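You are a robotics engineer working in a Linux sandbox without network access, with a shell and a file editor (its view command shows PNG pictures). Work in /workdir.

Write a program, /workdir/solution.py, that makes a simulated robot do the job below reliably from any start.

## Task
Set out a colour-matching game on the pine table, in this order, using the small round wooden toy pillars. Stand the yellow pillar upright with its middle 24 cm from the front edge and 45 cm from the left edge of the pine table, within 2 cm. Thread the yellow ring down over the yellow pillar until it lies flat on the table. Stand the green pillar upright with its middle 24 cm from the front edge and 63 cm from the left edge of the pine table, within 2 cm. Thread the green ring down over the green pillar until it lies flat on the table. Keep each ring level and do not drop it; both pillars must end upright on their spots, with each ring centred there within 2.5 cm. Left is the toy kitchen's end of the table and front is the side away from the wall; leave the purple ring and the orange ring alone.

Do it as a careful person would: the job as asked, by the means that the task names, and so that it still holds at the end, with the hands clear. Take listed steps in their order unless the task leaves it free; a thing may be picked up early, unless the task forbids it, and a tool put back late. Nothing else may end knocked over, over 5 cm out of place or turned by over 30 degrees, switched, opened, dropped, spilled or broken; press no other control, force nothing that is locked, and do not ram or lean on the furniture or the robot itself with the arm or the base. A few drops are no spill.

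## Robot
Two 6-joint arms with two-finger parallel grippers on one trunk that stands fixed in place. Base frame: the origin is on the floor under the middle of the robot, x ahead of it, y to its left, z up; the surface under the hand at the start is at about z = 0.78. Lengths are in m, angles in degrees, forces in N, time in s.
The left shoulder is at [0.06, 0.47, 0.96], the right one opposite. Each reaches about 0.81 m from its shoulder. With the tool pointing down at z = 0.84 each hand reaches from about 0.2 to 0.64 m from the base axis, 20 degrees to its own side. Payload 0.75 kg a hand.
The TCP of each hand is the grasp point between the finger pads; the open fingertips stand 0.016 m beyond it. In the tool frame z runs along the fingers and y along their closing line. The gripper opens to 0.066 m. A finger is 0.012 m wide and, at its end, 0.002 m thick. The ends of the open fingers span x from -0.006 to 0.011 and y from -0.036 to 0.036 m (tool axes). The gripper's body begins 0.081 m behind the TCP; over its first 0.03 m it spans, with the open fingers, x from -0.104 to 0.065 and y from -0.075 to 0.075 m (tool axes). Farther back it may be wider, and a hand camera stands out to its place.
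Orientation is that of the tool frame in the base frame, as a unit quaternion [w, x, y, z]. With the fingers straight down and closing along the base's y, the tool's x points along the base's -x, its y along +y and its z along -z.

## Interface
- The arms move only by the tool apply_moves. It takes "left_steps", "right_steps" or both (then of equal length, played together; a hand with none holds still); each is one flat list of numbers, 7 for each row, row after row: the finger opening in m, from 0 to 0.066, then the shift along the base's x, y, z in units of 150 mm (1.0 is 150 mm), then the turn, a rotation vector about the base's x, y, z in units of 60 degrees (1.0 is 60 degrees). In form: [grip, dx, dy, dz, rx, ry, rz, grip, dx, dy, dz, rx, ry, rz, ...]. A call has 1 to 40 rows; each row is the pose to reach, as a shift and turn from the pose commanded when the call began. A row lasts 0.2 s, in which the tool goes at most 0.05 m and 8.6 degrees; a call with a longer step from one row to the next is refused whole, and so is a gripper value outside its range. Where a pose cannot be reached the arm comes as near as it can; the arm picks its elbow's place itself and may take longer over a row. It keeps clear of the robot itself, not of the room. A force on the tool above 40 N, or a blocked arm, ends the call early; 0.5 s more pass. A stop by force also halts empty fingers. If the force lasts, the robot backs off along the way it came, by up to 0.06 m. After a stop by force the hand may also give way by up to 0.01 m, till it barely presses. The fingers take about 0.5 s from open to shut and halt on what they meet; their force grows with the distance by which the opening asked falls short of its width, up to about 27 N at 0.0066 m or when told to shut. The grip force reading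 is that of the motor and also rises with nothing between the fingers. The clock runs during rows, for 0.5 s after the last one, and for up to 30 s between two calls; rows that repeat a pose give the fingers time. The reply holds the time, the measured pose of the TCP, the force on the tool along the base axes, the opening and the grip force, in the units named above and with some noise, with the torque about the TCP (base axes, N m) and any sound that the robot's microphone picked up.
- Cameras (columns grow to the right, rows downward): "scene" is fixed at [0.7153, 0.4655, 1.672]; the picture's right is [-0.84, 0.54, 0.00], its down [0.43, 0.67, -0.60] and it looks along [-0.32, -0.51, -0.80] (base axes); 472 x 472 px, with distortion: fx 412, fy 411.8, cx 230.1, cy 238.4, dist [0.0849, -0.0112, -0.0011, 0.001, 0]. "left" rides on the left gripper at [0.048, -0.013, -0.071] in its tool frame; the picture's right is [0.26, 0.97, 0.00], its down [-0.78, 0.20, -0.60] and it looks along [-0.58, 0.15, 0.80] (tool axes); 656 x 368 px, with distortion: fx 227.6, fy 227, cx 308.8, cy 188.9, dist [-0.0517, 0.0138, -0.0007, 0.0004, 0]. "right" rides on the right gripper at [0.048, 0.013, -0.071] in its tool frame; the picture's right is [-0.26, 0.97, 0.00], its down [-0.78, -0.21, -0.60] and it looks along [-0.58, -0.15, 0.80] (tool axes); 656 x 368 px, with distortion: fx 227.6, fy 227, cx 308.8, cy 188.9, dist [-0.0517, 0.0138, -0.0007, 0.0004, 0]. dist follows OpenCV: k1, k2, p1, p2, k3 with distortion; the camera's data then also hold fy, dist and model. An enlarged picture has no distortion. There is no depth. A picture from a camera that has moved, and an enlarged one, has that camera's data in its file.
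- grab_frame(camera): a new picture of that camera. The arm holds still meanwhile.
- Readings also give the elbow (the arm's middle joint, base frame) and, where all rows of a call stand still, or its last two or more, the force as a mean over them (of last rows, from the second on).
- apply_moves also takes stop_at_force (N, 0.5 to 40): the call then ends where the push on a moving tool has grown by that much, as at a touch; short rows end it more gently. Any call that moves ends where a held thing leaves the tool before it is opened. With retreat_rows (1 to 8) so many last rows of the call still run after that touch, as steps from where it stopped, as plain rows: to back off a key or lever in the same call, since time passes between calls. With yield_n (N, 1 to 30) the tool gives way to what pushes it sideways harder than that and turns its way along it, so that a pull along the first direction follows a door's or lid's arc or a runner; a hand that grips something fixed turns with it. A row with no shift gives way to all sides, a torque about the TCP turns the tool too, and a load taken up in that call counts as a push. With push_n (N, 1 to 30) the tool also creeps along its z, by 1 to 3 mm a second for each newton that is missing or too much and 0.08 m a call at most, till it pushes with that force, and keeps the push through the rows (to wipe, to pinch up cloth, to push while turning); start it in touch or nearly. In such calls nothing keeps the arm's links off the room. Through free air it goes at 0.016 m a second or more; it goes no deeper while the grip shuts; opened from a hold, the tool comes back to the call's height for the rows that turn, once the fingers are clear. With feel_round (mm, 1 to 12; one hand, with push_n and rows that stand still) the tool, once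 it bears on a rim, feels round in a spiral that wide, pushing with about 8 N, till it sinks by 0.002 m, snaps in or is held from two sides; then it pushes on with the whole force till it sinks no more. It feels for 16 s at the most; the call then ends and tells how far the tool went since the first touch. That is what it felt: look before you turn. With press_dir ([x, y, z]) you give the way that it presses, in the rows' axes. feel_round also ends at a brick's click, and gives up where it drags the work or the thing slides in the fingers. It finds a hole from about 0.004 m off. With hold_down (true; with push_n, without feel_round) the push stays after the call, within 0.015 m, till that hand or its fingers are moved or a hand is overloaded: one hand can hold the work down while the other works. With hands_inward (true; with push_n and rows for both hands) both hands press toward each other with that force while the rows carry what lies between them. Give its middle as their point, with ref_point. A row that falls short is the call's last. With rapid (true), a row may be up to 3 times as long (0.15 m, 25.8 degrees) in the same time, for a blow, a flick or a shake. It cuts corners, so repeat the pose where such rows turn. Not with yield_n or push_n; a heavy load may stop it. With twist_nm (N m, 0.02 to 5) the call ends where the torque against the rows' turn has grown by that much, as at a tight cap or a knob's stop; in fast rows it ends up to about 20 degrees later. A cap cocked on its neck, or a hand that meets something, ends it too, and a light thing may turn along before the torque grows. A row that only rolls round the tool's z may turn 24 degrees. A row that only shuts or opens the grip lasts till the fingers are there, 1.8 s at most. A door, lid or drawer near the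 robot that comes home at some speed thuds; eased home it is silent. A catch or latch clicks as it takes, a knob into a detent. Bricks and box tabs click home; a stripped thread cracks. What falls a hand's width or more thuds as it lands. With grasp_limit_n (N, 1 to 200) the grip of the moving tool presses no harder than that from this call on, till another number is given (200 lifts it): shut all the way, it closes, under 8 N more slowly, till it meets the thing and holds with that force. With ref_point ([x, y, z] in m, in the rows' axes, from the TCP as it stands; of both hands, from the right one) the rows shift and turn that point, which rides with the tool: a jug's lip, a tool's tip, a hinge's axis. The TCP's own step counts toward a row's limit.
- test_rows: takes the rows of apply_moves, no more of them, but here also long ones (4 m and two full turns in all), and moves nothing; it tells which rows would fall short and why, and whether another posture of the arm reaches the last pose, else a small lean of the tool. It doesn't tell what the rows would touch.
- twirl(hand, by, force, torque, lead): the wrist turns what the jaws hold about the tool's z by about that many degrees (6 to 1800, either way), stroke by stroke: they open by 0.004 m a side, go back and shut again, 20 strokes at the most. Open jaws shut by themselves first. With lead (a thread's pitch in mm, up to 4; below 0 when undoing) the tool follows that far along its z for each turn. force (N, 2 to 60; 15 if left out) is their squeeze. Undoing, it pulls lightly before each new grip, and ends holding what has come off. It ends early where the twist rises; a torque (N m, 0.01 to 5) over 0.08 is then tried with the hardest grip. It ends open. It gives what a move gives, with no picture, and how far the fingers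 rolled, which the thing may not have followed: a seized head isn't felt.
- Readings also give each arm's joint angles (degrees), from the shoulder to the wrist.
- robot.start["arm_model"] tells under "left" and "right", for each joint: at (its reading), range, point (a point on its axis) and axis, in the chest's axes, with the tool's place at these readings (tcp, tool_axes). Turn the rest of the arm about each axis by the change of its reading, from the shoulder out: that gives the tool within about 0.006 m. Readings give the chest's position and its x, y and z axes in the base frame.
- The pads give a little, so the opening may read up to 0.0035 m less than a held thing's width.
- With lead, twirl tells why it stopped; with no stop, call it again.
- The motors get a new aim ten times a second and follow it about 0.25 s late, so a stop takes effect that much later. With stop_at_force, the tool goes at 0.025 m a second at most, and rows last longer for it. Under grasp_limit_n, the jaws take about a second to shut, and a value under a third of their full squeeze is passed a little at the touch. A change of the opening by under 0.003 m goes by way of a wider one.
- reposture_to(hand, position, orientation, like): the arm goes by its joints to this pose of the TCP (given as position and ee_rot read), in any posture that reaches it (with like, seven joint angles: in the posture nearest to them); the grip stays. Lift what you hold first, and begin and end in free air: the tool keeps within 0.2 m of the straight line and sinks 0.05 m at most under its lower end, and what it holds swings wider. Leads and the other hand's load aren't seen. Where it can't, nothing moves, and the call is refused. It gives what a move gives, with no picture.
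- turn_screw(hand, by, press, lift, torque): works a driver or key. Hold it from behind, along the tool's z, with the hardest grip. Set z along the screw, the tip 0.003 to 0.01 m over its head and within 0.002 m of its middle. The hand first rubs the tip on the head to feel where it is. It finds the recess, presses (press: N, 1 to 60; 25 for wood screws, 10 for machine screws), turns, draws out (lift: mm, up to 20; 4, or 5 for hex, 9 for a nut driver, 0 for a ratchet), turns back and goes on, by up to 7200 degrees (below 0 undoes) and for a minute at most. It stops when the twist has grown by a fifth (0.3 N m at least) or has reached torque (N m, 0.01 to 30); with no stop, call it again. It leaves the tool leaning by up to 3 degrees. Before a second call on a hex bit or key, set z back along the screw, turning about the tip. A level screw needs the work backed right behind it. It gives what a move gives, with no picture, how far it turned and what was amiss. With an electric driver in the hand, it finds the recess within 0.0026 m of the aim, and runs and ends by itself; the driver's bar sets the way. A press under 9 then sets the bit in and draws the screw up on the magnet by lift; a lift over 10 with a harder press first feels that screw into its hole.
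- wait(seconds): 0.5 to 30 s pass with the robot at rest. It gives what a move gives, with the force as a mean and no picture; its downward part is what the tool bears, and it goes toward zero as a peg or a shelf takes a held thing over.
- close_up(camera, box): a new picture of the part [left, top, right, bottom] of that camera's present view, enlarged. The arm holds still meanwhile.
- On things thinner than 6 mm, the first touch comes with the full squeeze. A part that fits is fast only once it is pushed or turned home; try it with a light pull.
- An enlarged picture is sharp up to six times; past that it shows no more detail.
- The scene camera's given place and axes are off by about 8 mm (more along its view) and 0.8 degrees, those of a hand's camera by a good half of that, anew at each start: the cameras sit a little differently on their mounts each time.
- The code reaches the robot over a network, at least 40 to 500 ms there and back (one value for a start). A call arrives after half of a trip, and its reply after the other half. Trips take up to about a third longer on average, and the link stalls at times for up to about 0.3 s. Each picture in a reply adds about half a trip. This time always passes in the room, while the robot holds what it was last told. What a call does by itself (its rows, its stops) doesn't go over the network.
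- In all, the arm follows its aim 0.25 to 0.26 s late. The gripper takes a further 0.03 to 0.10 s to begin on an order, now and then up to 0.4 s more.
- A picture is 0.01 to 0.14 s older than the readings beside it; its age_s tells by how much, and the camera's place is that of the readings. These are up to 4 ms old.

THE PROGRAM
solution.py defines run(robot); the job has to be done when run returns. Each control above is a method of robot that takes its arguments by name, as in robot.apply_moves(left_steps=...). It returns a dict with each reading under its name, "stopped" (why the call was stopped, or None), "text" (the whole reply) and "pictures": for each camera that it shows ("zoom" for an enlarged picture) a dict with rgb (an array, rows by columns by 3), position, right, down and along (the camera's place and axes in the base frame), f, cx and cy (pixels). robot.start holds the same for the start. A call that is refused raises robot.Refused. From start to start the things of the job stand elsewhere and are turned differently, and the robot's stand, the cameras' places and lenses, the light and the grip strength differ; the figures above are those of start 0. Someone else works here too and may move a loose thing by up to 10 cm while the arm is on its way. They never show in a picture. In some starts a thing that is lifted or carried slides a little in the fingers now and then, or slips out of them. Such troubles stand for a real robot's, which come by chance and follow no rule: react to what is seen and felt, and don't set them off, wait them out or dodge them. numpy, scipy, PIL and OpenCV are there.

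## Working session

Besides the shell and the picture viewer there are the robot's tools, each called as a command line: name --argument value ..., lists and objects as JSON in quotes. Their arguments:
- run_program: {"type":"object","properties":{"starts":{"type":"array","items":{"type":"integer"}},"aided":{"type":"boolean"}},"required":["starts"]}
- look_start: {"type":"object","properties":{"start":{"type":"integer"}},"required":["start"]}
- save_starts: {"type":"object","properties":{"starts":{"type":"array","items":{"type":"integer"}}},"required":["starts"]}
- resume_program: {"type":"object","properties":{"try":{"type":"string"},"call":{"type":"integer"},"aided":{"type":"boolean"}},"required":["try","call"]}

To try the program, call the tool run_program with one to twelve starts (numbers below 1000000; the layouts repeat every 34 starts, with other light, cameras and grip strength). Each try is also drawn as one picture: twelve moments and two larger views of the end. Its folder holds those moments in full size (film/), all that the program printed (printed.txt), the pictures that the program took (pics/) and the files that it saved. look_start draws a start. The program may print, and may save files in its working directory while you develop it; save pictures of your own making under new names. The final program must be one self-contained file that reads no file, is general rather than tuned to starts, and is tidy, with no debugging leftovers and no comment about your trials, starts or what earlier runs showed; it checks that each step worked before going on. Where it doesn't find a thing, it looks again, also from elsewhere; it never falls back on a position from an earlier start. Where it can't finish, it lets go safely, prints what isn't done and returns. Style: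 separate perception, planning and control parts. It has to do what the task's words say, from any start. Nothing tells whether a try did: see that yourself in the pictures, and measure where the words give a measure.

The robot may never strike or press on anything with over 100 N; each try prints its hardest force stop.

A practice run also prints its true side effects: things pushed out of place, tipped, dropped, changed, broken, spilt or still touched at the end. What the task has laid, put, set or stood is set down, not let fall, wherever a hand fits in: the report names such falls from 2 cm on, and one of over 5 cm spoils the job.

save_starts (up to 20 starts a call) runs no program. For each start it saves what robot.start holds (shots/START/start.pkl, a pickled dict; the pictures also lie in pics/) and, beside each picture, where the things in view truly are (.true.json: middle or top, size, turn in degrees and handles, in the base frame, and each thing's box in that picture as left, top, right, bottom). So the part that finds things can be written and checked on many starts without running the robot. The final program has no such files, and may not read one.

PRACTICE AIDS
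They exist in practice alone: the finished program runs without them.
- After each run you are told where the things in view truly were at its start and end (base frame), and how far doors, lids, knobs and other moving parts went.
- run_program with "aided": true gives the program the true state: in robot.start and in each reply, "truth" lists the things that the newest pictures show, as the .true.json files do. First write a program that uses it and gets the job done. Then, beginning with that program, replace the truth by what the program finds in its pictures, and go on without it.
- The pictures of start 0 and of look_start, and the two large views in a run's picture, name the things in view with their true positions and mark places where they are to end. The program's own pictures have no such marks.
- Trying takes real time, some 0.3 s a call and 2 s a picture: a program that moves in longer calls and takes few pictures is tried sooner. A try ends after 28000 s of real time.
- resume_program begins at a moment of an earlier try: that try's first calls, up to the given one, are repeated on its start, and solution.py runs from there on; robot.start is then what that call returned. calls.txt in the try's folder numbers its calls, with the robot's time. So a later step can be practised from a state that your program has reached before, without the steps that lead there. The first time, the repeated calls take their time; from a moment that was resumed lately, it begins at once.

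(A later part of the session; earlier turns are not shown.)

run_program --starts '[315,316,317,318,319,320,321,322,323,324,325,326]'

```text
start 315: the program ran to its end; ended at 279 s after 207 calls; force stops 0; side effects: none; picture: runs/053_start315/film.png
truly, at the start (base frame, m): toy pillar middle [0.36, 0.069, 0.81], turned 94.0 degrees; pine table top [0.47, -0.245, 0.78], turned -90.0 degrees; stacking ring middle [0.35, 0.222, 0.793], turned -109.0 degrees; toy pillar middle [0.365, 0.015, 0.81], turned -134.0 degrees; stacking ring middle [0.306, -0.166, 0.793], turned -47.0 degrees; letter block X middle [0.453, -0.35, 0.799], turned -90.0 degrees; letter block V middle [0.522, -0.333, 0.799], turned -90.0 degrees; letter block W middle [0.353, -0.43, 0.799], turned -90.0 degrees; board book middle [0.613, -0.3, 0.788], turned -90.0 degrees; letter block Y middle [0.473, -0.43, 0.799], turned -90.0 degrees
truly, at the end (base frame, m): toy pillar middle [0.479, 0.115, 0.81], turned 106.0 degrees; pine table top [0.47, -0.245, 0.78], turned -90.0 degrees; stacking ring middle [0.478, 0.115, 0.793], turned -109.0 degrees; toy pillar middle [0.477, -0.061, 0.81], turned -148.0 degrees; stacking ring middle [0.478, -0.061, 0.793], turned -54.0 degrees; letter block W middle [0.353, -0.43, 0.799], turned -90.0 degrees; letter block X middle [0.453, -0.35, 0.799], turned -90.0 degrees; letter block Y middle [0.473, -0.43, 0.799], turned -90.0 degrees; board book middle [0.393, -0.56, 0.788], turned -84.0 degrees; letter block V middle [0.522, -0.333, 0.799], turned -90.0 degrees; wax crayon middle [0.6, -0.52, 0.786], turned -87.0 degrees; board book middle [0.613, -0.3, 0.788], turned -90.0 degrees; wax crayon middle [0.59,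 -0.55, 0.786], turned -92.0 degrees; wax crayon middle [0.58, -0.58, 0.786], turned -83.0 degrees; wax crayon middle [0.57, -0.61, 0.786], turned -87.0 degrees; wax crayon middle [0.56, -0.64, 0.786], turned -87.0 degrees

start 316: the program ran to its end; ended at 308 s after 177 calls; force stops 0; side effects: none; picture: runs/053_start316/film.png
truly, at the start (base frame, m): toy pillar middle [0.383, 0.074, 0.81], turned -11.0 degrees; pine table top [0.47, -0.295, 0.78], turned -90.0 degrees; stacking ring middle [0.326, 0.186, 0.793], turned 41.0 degrees; toy pillar middle [0.369, -0.023, 0.81], turned -70.0 degrees; stacking ring middle [0.331, -0.198, 0.793], turned -147.0 degrees; letter block X middle [0.465, -0.4, 0.799], turned -90.0 degrees; letter block V middle [0.535, -0.383, 0.799], turned -90.0 degrees; letter block W middle [0.365, -0.48, 0.799], turned -90.0 degrees; board book middle [0.625, -0.35, 0.788], turned -90.0 degrees; letter block Y middle [0.485, -0.48, 0.799], turned -90.0 degrees
truly, at the end (base frame, m): toy pillar middle [0.477, 0.071, 0.81], turned -13.0 degrees; pine table top [0.47, -0.295, 0.78], turned -90.0 degrees; stacking ring middle [0.477, 0.071, 0.793], turned 41.0 degrees; toy pillar middle [0.479, -0.107, 0.81], turned -86.0 degrees; stacking ring middle [0.479, -0.107, 0.793], turned -143.0 degrees; letter block W middle [0.365, -0.48, 0.799], turned -90.0 degrees; letter block X middle [0.465, -0.4, 0.799], turned -90.0 degrees; letter block Y middle [0.485, -0.48, 0.799], turned -90.0 degrees; letter block V middle [0.535, -0.383, 0.799], turned -90.0 degrees; board book middle [0.405, -0.61, 0.788], turned -84.0 degrees; board book middle [0.625, -0.35, 0.788], turned -90.0 degrees; wax crayon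 middle [0.6, -0.57, 0.786], turned -87.0 degrees; wax crayon middle [0.59, -0.6, 0.786], turned -92.0 degrees; toy car middle [0.679, 0.41, 0.802], turned -60.0 degrees; wax crayon middle [0.58, -0.63, 0.786], turned -83.0 degrees; wax crayon middle [0.57, -0.66, 0.786], turned -87.0 degrees

start 317: the program ran to its end; ended at 326 s after 174 calls; force stops 0; side effects: none; picture: runs/053_start317/film.png
truly, at the start (base frame, m): toy pillar middle [0.364, 0.106, 0.81], turned 127.0 degrees; pine table top [0.47, -0.245, 0.78], turned -90.0 degrees; stacking ring middle [0.336, 0.247, 0.793], turned 158.0 degrees; toy pillar middle [0.372, 0.016, 0.81], turned 150.0 degrees; stacking ring middle [0.331, -0.213, 0.793], turned 76.0 degrees; letter block X middle [0.457, -0.35, 0.799], turned -90.0 degrees; letter block V middle [0.527, -0.333, 0.799], turned -90.0 degrees; letter block W middle [0.357, -0.43, 0.799], turned -90.0 degrees; letter block Y middle [0.477, -0.43, 0.799], turned -90.0 degrees; board book middle [0.617, -0.3, 0.788], turned -90.0 degrees
truly, at the end (base frame, m): toy pillar middle [0.477, 0.12, 0.81], turned 127.0 degrees; pine table top [0.47, -0.245, 0.78], turned -90.0 degrees; stacking ring middle [0.477, 0.119, 0.793], turned 162.0 degrees; toy pillar middle [0.479, -0.058, 0.81], turned 137.0 degrees; stacking ring middle [0.479, -0.057, 0.793], turned 81.0 degrees; letter block W middle [0.357, -0.43, 0.799], turned -90.0 degrees; letter block X middle [0.457, -0.35, 0.799], turned -90.0 degrees; letter block Y middle [0.477, -0.43, 0.799], turned -90.0 degrees; board book middle [0.397, -0.56, 0.788], turned -84.0 degrees; letter block V middle [0.527, -0.333, 0.799], turned -90.0 degrees;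 wax crayon middle [0.6, -0.52, 0.786], turned -87.0 degrees; wax crayon middle [0.59, -0.55, 0.786], turned -92.0 degrees; board book middle [0.617, -0.3, 0.788], turned -90.0 degrees; wax crayon middle [0.58, -0.58, 0.786], turned -83.0 degrees; wax crayon middle [0.57, -0.61, 0.786], turned -87.0 degrees; wax crayon middle [0.56, -0.64, 0.786], turned -87.0 degrees

start 318: the program ran to its end; ended at 283 s after 201 calls; force stops 0; side effects: none; picture: runs/053_start318/film.png
truly, at the start (base frame, m): toy pillar middle [0.268, 0.12, 0.81], turned -90.0 degrees; pine table top [0.47, -0.245, 0.78], turned -90.0 degrees; stacking ring middle [0.341, 0.126, 0.793], turned -177.0 degrees; toy pillar middle [0.273, 0.031, 0.81], turned -104.0 degrees; stacking ring middle [0.369, -0.208, 0.793], turned 29.0 degrees; letter block V middle [0.437, -0.333, 0.799], turned -90.0 degrees; letter block X middle [0.368, -0.35, 0.799], turned -90.0 degrees; board book middle [0.528, -0.3, 0.788], turned -90.0 degrees; letter block Y middle [0.388, -0.43, 0.799], turned -90.0 degrees; letter block W middle [0.268, -0.43, 0.799], turned -90.0 degrees; board book middle [0.308, -0.56, 0.788], turned -84.0 degrees; letter block M middle [0.779, -0.159, 0.803], turned -90.0 degrees; letter block R middle [0.779, -0.218, 0.803], turned -96.0 degrees; letter block I middle [0.779, -0.106, 0.803], turned -92.0 degrees
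truly, at the end (base frame, m): toy pillar middle [0.481, 0.116, 0.81], turned -121.0 degrees; pine table top [0.47, -0.245, 0.78], turned -90.0 degrees; stacking ring middle [0.481, 0.116, 0.793], turned -110.0 degrees; toy pillar middle [0.481, -0.059, 0.81], turned -118.0 degrees; stacking ring middle [0.481, -0.058, 0.793], turned 35.0 degrees; letter block W middle [0.268, -0.43, 0.799], turned -90.0 degrees; letter block X middle [0.368, -0.35, 0.799], turned -90.0 degrees; letter block Y middle [0.388, -0.43, 0.799], turned -90.0 degrees; letter block V middle [0.437, -0.333, 0.799], turned -90.0 degrees; board book middle [0.308, -0.56, 0.788], turned -84.0 degrees; board book middle [0.528, -0.3, 0.788], turned -90.0 degrees; wax crayon middle [0.6, -0.52, 0.786], turned -87.0 degrees; wax crayon middle [0.59, -0.55, 0.786], turned -92.0 degrees; wax crayon middle [0.58, -0.58, 0.786], turned -83.0 degrees; wax crayon middle [0.57, -0.61, 0.786], turned -87.0 degrees; wax crayon middle [0.56, -0.64, 0.786], turned -87.0 degrees

start 319: the program ran to its end; ended at 309 s after 177 calls; force stops 0; side effects: none; picture: runs/053_start319/film.png
truly, at the start (base frame, m): toy pillar middle [0.295, 0.106, 0.81], turned 116.0 degrees; pine table top [0.42, -0.245, 0.78], turned -90.0 degrees; stacking ring middle [0.424, 0.214, 0.793], turned -99.0 degrees; toy pillar middle [0.314, -0.003, 0.81], turned 157.0 degrees; stacking ring middle [0.294, -0.189, 0.793], turned 151.0 degrees; letter block X middle [0.397, -0.35, 0.799], turned -90.0 degrees; letter block V middle [0.467, -0.333, 0.799], turned -90.0 degrees; board book middle [0.557, -0.3, 0.788], turned -90.0 degrees; letter block W middle [0.297, -0.43, 0.799], turned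 -90.0 degrees; letter block Y middle [0.417, -0.43, 0.799], turned -90.0 degrees; toy van middle [0.691, 0.341, 0.802], turned -110.0 degrees; toy car middle [0.629, 0.46, 0.802], turned -60.0 degrees; letter block A middle [0.729, 0.014, 0.803], turned -87.0 degrees; stacking ring middle [0.689, 0.445, 0.813], turned -79.0 degrees
truly, at the end (base frame, m): toy pillar middle [0.43, 0.116, 0.81], turned 100.0 degrees; pine table top [0.42, -0.245, 0.78], turned -90.0 degrees; stacking ring middle [0.43, 0.115, 0.793], turned -114.0 degrees; toy pillar middle [0.43, -0.06, 0.81], turned 147.0 degrees; stacking ring middle [0.429, -0.06, 0.793], turned 138.0 degrees; letter block W middle [0.297, -0.43, 0.799], turned -90.0 degrees; letter block X middle [0.397, -0.35, 0.799], turned -90.0 degrees; letter block Y middle [0.417, -0.43, 0.799], turned -90.0 degrees; letter block V middle [0.467, -0.333, 0.799], turned -90.0 degrees; board book middle [0.337, -0.56, 0.788], turned -84.0 degrees; board book middle [0.557, -0.3, 0.788], turned -90.0 degrees; wax crayon middle [0.55, -0.52, 0.786], turned -87.0 degrees; wax crayon middle [0.54, -0.55, 0.786], turned -92.0 degrees; wax crayon middle [0.53, -0.58, 0.786], turned -83.0 degrees; wax crayon middle [0.52, -0.61, 0.786], turned -87.0 degrees; wax crayon middle [0.51, -0.64, 0.786], turned -87.0 degrees

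start 320: the program ran to its end; ended at 345 s after 227 calls; force stops 0; side effects: none; picture: runs/053_start320/film.png
truly, at the start (base frame, m): toy pillar middle [0.377, 0.039, 0.81], turned -5.0 degrees; pine table top [0.47, -0.295, 0.78], turned -90.0 degrees; stacking ring middle [0.353, 0.191, 0.793], turned -163.0 degrees; toy pillar middle [0.361, -0.027, 0.81], turned -50.0 degrees; stacking ring middle [0.352, -0.176, 0.793], turned 50.0 degrees; letter block X middle [0.474, -0.4, 0.799], turned -90.0 degrees; letter block V middle [0.544, -0.383, 0.799], turned -90.0 degrees; letter block W middle [0.374, -0.48, 0.799], turned -90.0 degrees; board book middle [0.634, -0.35, 0.788], turned -90.0 degrees; letter block Y middle [0.494, -0.48, 0.799], turned -90.0 degrees
truly, at the end (base frame, m): toy pillar middle [0.474, 0.068, 0.81], turned 7.0 degrees; pine table top [0.47, -0.295, 0.78], turned -90.0 degrees; stacking ring middle [0.474, 0.068, 0.793], turned -163.0 degrees; toy pillar middle [0.48, -0.113, 0.81], turned -59.0 degrees; stacking ring middle [0.481, -0.113, 0.793], turned 48.0 degrees; letter block W middle [0.374, -0.48, 0.799], turned -90.0 degrees; letter block X middle [0.474, -0.4, 0.799], turned -90.0 degrees; letter block Y middle [0.494, -0.48, 0.799], turned -90.0 degrees; letter block V middle [0.544, -0.383, 0.799], turned -90.0 degrees; board book middle [0.414, -0.61, 0.788], turned -84.0 degrees; board book middle [0.634, -0.35, 0.788], turned -90.0 degrees; wax crayon middle [0.6, -0.57, 0.786], turned -87.0 degrees; wax crayon middle [0.59, -0.6, 0.786], turned -92.0 degrees; wax crayon middle [0.58, -0.63, 0.786], turned -83.0 degrees; toy car middle [0.679, 0.41, 0.802], turned -60.0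 degrees; wax crayon middle [0.57, -0.66, 0.786], turned -87.0 degrees

start 321: the program ran to its end; ended at 319 s after 190 calls; force stops 0; side effects: none; picture: runs/053_start321/film.png
truly, at the start (base frame, m): toy pillar middle [0.282, 0.076, 0.81], turned 83.0 degrees; pine table top [0.47, -0.245, 0.78], turned -90.0 degrees; stacking ring middle [0.367, 0.322, 0.793], turned -38.0 degrees; toy pillar middle [0.3, -0.002, 0.81], turned 90.0 degrees; stacking ring middle [0.372, -0.212, 0.793], turned -180.0 degrees; letter block X middle [0.38, -0.35, 0.799], turned -90.0 degrees; letter block V middle [0.45, -0.333, 0.799], turned -90.0 degrees; board book middle [0.54, -0.3, 0.788], turned -90.0 degrees; letter block W middle [0.28, -0.43, 0.799], turned -90.0 degrees; letter block Y middle [0.4, -0.43, 0.799], turned -90.0 degrees
truly, at the end (base frame, m): toy pillar middle [0.479, 0.114, 0.81], turned 111.0 degrees; pine table top [0.47, -0.245, 0.78], turned -90.0 degrees; stacking ring middle [0.479, 0.114, 0.793], turned -41.0 degrees; toy pillar middle [0.478, -0.058, 0.81], turned 79.0 degrees; stacking ring middle [0.479, -0.058, 0.793], turned -179.0 degrees; letter block W middle [0.28, -0.43, 0.799], turned -90.0 degrees; letter block X middle [0.38, -0.35, 0.799], turned -90.0 degrees; letter block Y middle [0.4, -0.43, 0.799], turned -90.0 degrees; letter block V middle [0.45, -0.333, 0.799], turned -90.0 degrees; board book middle [0.32, -0.56, 0.788], turned -84.0 degrees; board book middle [0.54, -0.3, 0.788], turned -90.0 degrees; wax crayon middle [0.6, -0.52, 0.786], turned -87.0 degrees; wax crayon middle [0.59, -0.55, 0.786], turned -92.0 degrees; wax crayon middle [0.58, -0.58, 0.786], turned -83.0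 degrees; wax crayon middle [0.57, -0.61, 0.786], turned -87.0 degrees; wax crayon middle [0.56, -0.64, 0.786], turned -87.0 degrees

start 322: the program ran to its end; ended at 323 s after 183 calls; force stops 0; side effects: none; picture: runs/053_start322/film.png
truly, at the start (base frame, m): toy pillar middle [0.355, 0.055, 0.81], turned -58.0 degrees; pine table top [0.47, -0.295, 0.78], turned -90.0 degrees; stacking ring middle [0.329, 0.156, 0.793], turned 26.0 degrees; toy pillar middle [0.361, -0.056, 0.81], turned 163.0 degrees; stacking ring middle [0.34, -0.299, 0.793], turned -16.0 degrees; letter block X middle [0.462, -0.4, 0.799], turned -90.0 degrees; letter block V middle [0.532, -0.383, 0.799], turned -90.0 degrees; letter block W middle [0.362, -0.48, 0.799], turned -90.0 degrees; board book middle [0.622, -0.35, 0.788], turned -90.0 degrees; letter block Y middle [0.482, -0.48, 0.799], turned -90.0 degrees
truly, at the end (base frame, m): toy pillar middle [0.475, 0.063, 0.81], turned -43.0 degrees; pine table top [0.47, -0.295, 0.78], turned -90.0 degrees; stacking ring middle [0.475, 0.063, 0.793], turned 26.0 degrees; toy pillar middle [0.48, -0.111, 0.81], turned 153.0 degrees; stacking ring middle [0.48, -0.111, 0.793], turned -15.0 degrees; letter block W middle [0.362, -0.48, 0.799], turned -90.0 degrees; letter block X middle [0.462, -0.4, 0.799], turned -90.0 degrees; letter block Y middle [0.482, -0.48, 0.799], turned -90.0 degrees; letter block V middle [0.532, -0.383, 0.799], turned -90.0 degrees; board book middle [0.402, -0.61, 0.788], turned -84.0 degrees; board book middle [0.622, -0.35, 0.788], turned -90.0 degrees; wax crayon middle [0.6, -0.57, 0.786], turned -87.0 degrees; wax crayon middle [0.59, -0.6, 0.786],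 turned -92.0 degrees; wax crayon middle [0.58, -0.63, 0.786], turned -83.0 degrees; toy car middle [0.679, 0.41, 0.802], turned -60.0 degrees; wax crayon middle [0.57, -0.66, 0.786], turned -87.0 degrees

start 323: the program ran to its end; ended at 318 s after 194 calls; force stops 0; side effects: none; picture: runs/053_start323/film.png
truly, at the start (base frame, m): toy pillar middle [0.354, 0.093, 0.81], turned 33.0 degrees; pine table top [0.47, -0.245, 0.78], turned -90.0 degrees; stacking ring middle [0.394, 0.375, 0.793], turned -40.0 degrees; toy pillar middle [0.357, -0.007, 0.81], turned -47.0 degrees; stacking ring middle [0.385, -0.204, 0.793], turned 132.0 degrees; letter block X middle [0.46, -0.35, 0.799], turned -90.0 degrees; letter block V middle [0.529, -0.333, 0.799], turned -90.0 degrees; letter block W middle [0.36, -0.43, 0.799], turned -90.0 degrees
truly, at the end (base frame, m): toy pillar middle [0.48, 0.113, 0.81], turned 31.0 degrees; pine table top [0.47, -0.245, 0.78], turned -90.0 degrees; stacking ring middle [0.481, 0.112, 0.793], turned -73.0 degrees; toy pillar middle [0.483, -0.058, 0.81], turned -60.0 degrees; stacking ring middle [0.483, -0.057, 0.793], turned 132.0 degrees; letter block W middle [0.36, -0.43, 0.799], turned -90.0 degrees; letter block X middle [0.46, -0.35, 0.799], turned -90.0 degrees; letter block Y middle [0.48, -0.43, 0.799], turned -90.0 degrees; board book middle [0.4, -0.56, 0.788], turned -84.0 degrees; letter block V middle [0.529, -0.333, 0.799], turned -90.0 degrees; wax crayon middle [0.6, -0.52, 0.786], turned -87.0 degrees; wax crayon middle [0.59, -0.55, 0.786], turned -92.0 degrees; board book middle [0.62, -0.3, 0.788], turned -90.0 degrees; wax crayon middle [0.58, -0.58, 0.786],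 turned -83.0 degrees; wax crayon middle [0.57, -0.61, 0.786], turned -87.0 degrees; wax crayon middle [0.56, -0.64, 0.786], turned -87.0 degrees

start 324: the program ran to its end; ended at 270 s after 194 calls; force stops 0; side effects: none; picture: runs/053_start324/film.png
truly, at the start (base frame, m): toy pillar middle [0.328, 0.138, 0.81], turned -23.0 degrees; pine table top [0.42, -0.245, 0.78], turned -90.0 degrees; stacking ring middle [0.256, 0.267, 0.793], turned 77.0 degrees; toy pillar middle [0.324, 0.002, 0.81], turned -43.0 degrees; stacking ring middle [0.387, -0.243, 0.793], turned 59.0 degrees; letter block X middle [0.428, -0.35, 0.799], turned -90.0 degrees; letter block V middle [0.498, -0.333, 0.799], turned -90.0 degrees; board book middle [0.588, -0.3, 0.788], turned -90.0 degrees; letter block W middle [0.328, -0.43, 0.799], turned -90.0 degrees; letter block Y middle [0.448, -0.43, 0.799], turned -90.0 degrees; toy van middle [0.691, 0.341, 0.802], turned -110.0 degrees; toy car middle [0.629, 0.46, 0.802], turned -60.0 degrees; letter block I middle [0.729, -0.106, 0.803], turned -92.0 degrees; letter block E middle [0.729, -0.047, 0.803], turned -95.0 degrees
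truly, at the end (base frame, m): toy pillar middle [0.427, 0.114, 0.81], turned 8.0 degrees; pine table top [0.42, -0.245, 0.78], turned -90.0 degrees; stacking ring middle [0.428, 0.114, 0.793], turned 48.0 degrees; toy pillar middle [0.431, -0.06, 0.81], turned -58.0 degrees; stacking ring middle [0.43, -0.06, 0.793], turned 72.0 degrees; letter block W middle [0.328, -0.43, 0.799], turned -90.0 degrees; letter block X middle [0.428, -0.35, 0.799], turned -90.0 degrees; letter block Y middle [0.448, -0.43, 0.799], turned -90.0 degrees; board book middle [0.368, -0.56, 0.788], turned -84.0 degrees; letter block V middle [0.498, -0.333, 0.799], turned -90.0 degrees; wax crayon middle [0.55, -0.52, 0.786], turned -87.0 degrees; wax crayon middle [0.54, -0.55, 0.786], turned -92.0 degrees; wax crayon middle [0.53, -0.58, 0.786], turned -83.0 degrees; board book middle [0.588, -0.3, 0.788], turned -90.0 degrees; wax crayon middle [0.52, -0.61, 0.786], turned -87.0 degrees; wax crayon middle [0.51, -0.64, 0.786], turned -87.0 degrees

start 325: the program ran to its end; ended at 236 s after 167 calls; force stops 0; side effects: none; picture: runs/053_start325/film.png
truly, at the start (base frame, m): toy pillar middle [0.293, 0.021, 0.81], turned -80.0 degrees; pine table top [0.42, -0.295, 0.78], turned -90.0 degrees; stacking ring middle [0.352, 0.241, 0.793], turned 128.0 degrees; toy pillar middle [0.293, -0.055, 0.81], turned -25.0 degrees; stacking ring middle [0.272, -0.267, 0.793], turned -166.0 degrees; letter block X middle [0.402, -0.4, 0.799], turned -90.0 degrees; letter block V middle [0.471, -0.383, 0.799], turned -90.0 degrees; toy van middle [0.691, 0.291, 0.802], turned -110.0 degrees; toy car middle [0.629, 0.41, 0.802], turned -60.0 degrees; board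 book middle [0.562, -0.35, 0.788], turned -90.0 degrees; letter block W middle [0.302, -0.48, 0.799], turned -90.0 degrees; stacking ring middle [0.689, 0.395, 0.813], turned -79.0 degrees; letter block Y middle [0.422, -0.48, 0.799], turned -90.0 degrees
truly, at the end (base frame, m): toy pillar middle [0.43, 0.066, 0.81], turned -65.0 degrees; pine table top [0.42, -0.295, 0.78], turned -90.0 degrees; stacking ring middle [0.431, 0.065, 0.793], turned 133.0 degrees; toy pillar middle [0.432, -0.111, 0.81], turned -39.0 degrees; stacking ring middle [0.432, -0.111, 0.793], turned -180.0 degrees; letter block W middle [0.302, -0.48, 0.799], turned -90.0 degrees; letter block X middle [0.402, -0.4, 0.799], turned -90.0 degrees; letter block Y middle [0.422, -0.48, 0.799], turned -90.0 degrees; letter block V middle [0.471, -0.383, 0.799], turned -90.0 degrees; board book middle [0.342, -0.61, 0.788], turned -84.0 degrees; board book middle [0.562, -0.35, 0.788], turned -90.0 degrees; wax crayon middle [0.55, -0.57, 0.786], turned -87.0 degrees; wax crayon middle [0.54, -0.6, 0.786], turned -92.0 degrees; wax crayon middle [0.53, -0.63, 0.786], turned -83.0 degrees; toy car middle [0.629, 0.41, 0.802], turned -60.0 degrees; wax crayon middle [0.52, -0.66, 0.786], turned -87.0 degrees

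start 326: the program ran to its end; ended at 345 s after 202 calls; force stops 0; side effects: none; picture: runs/053_start326/film.png
truly, at the start (base frame, m): toy pillar middle [0.297, 0.083, 0.81], turned -12.0 degrees; pine table top [0.47, -0.245, 0.78], turned -90.0 degrees; stacking ring middle [0.362, 0.375, 0.793], turned 152.0 degrees; toy pillar middle [0.294, -0.01, 0.81], turned 170.0 degrees; stacking ring middle [0.337, -0.137, 0.793], turned -77.0 degrees; letter block X middle [0.391, -0.35, 0.799], turned -90.0 degrees; letter block V middle [0.46, -0.333, 0.799], turned -90.0 degrees; board book middle [0.551, -0.3, 0.788], turned -90.0 degrees; toy car middle [0.679, 0.46, 0.802], turned -60.0 degrees; letter block W middle [0.291, -0.43, 0.799], turned -90.0 degrees; letter block Y middle [0.411, -0.43, 0.799], turned -90.0 degrees; toy van middle [0.741, 0.341, 0.802], turned -110.0 degrees; stacking ring middle [0.739, 0.446, 0.813], turned -79.0 degrees
truly, at the end (base frame, m): toy pillar middle [0.474, 0.116, 0.81], turned 17.0 degrees; pine table top [0.47, -0.245, 0.78], turned -90.0 degrees; stacking ring middle [0.475, 0.115, 0.793], turned 98.0 degrees; toy pillar middle [0.481, -0.058, 0.81], turned 158.0 degrees; stacking ring middle [0.481, -0.058, 0.793], turned -78.0 degrees; letter block W middle [0.291, -0.43, 0.799], turned -90.0 degrees; letter block X middle [0.391, -0.35, 0.799], turned -90.0 degrees; letter block Y middle [0.411, -0.43, 0.799], turned -90.0 degrees; letter block V middle [0.46, -0.333, 0.799], turned -90.0 degrees; board book middle [0.331, -0.56, 0.788], turned -84.0 degrees; board book middle [0.551, -0.3, 0.788], turned -90.0 degrees; wax crayon middle [0.6, -0.52, 0.786], turned -87.0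 degrees; wax crayon middle [0.59, -0.55, 0.786], turned -92.0 degrees; wax crayon middle [0.58, -0.58, 0.786], turned -83.0 degrees; wax crayon middle [0.57, -0.61, 0.786], turned -87.0 degrees; wax crayon middle [0.56, -0.64, 0.786], turned -87.0 degrees
Setback: the yellow ring is not where it was.
```

```bash
cd /workdir; cmp solution.py final.py && echo same; cp solution.py good_053.py; grep -c "" solution.py; grep -n "import\|open(" solution.py; for d in runs/053_*; do echo $d $(cat $d/printed.txt); done
```

```text
same
1889
9:from collections import Counter, namedtuple
10:from contextlib import contextmanager, suppress
11:from itertools import islice
13:import cv2
14:import numpy as np
15:from scipy.spatial.transform import Rotation
runs/053_start315
runs/053_start316
runs/053_start317
runs/053_start318
runs/053_start319
runs/053_start320
runs/053_start321
runs/053_start322
runs/053_start323
runs/053_start324
runs/053_start325
runs/053_start326 Setback: the yellow ring is not where it was.
```

View /workdir/runs/053_start326/film.png

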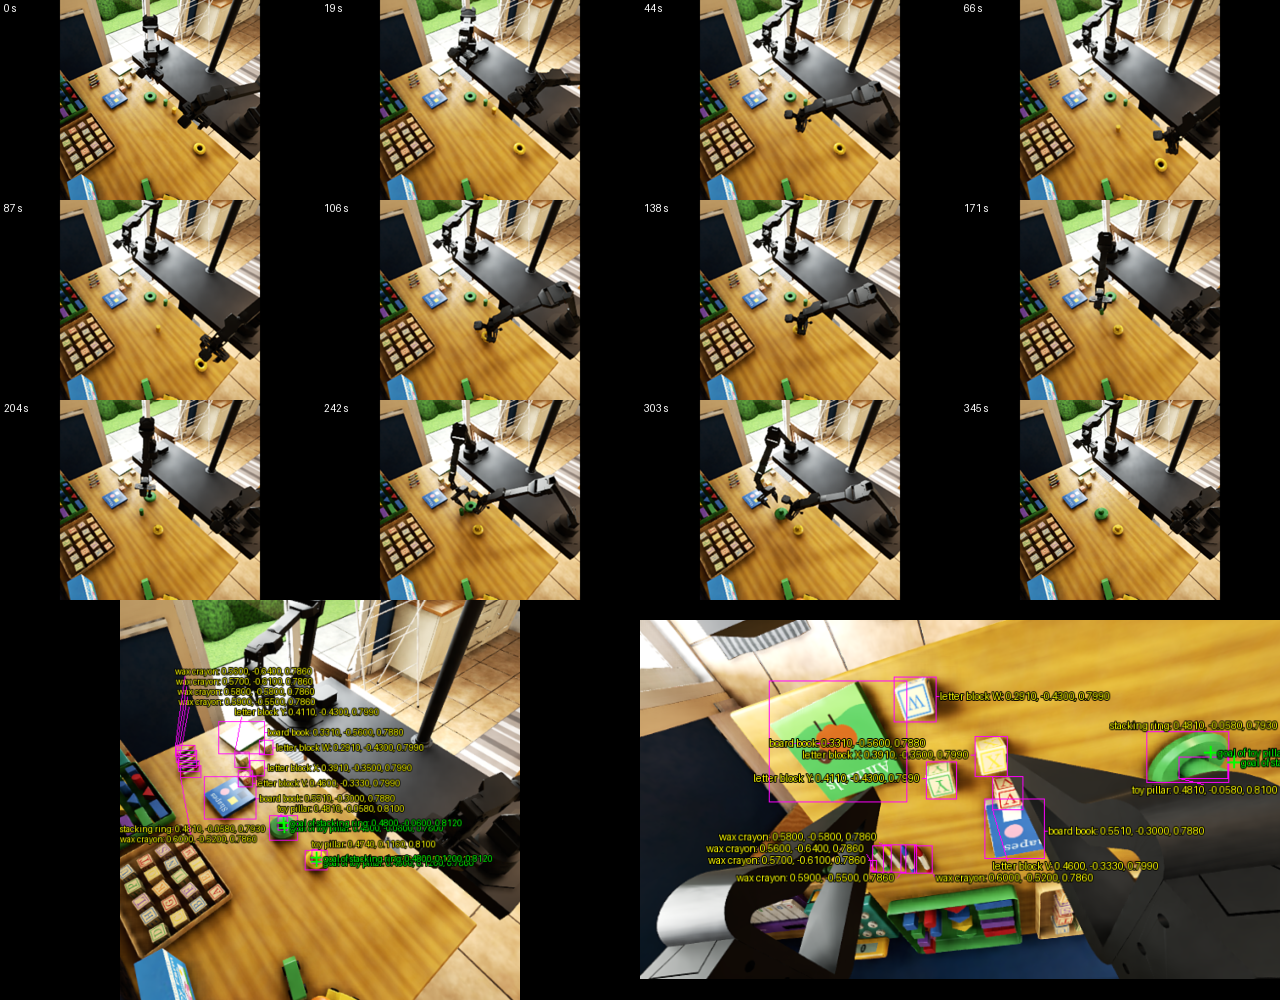

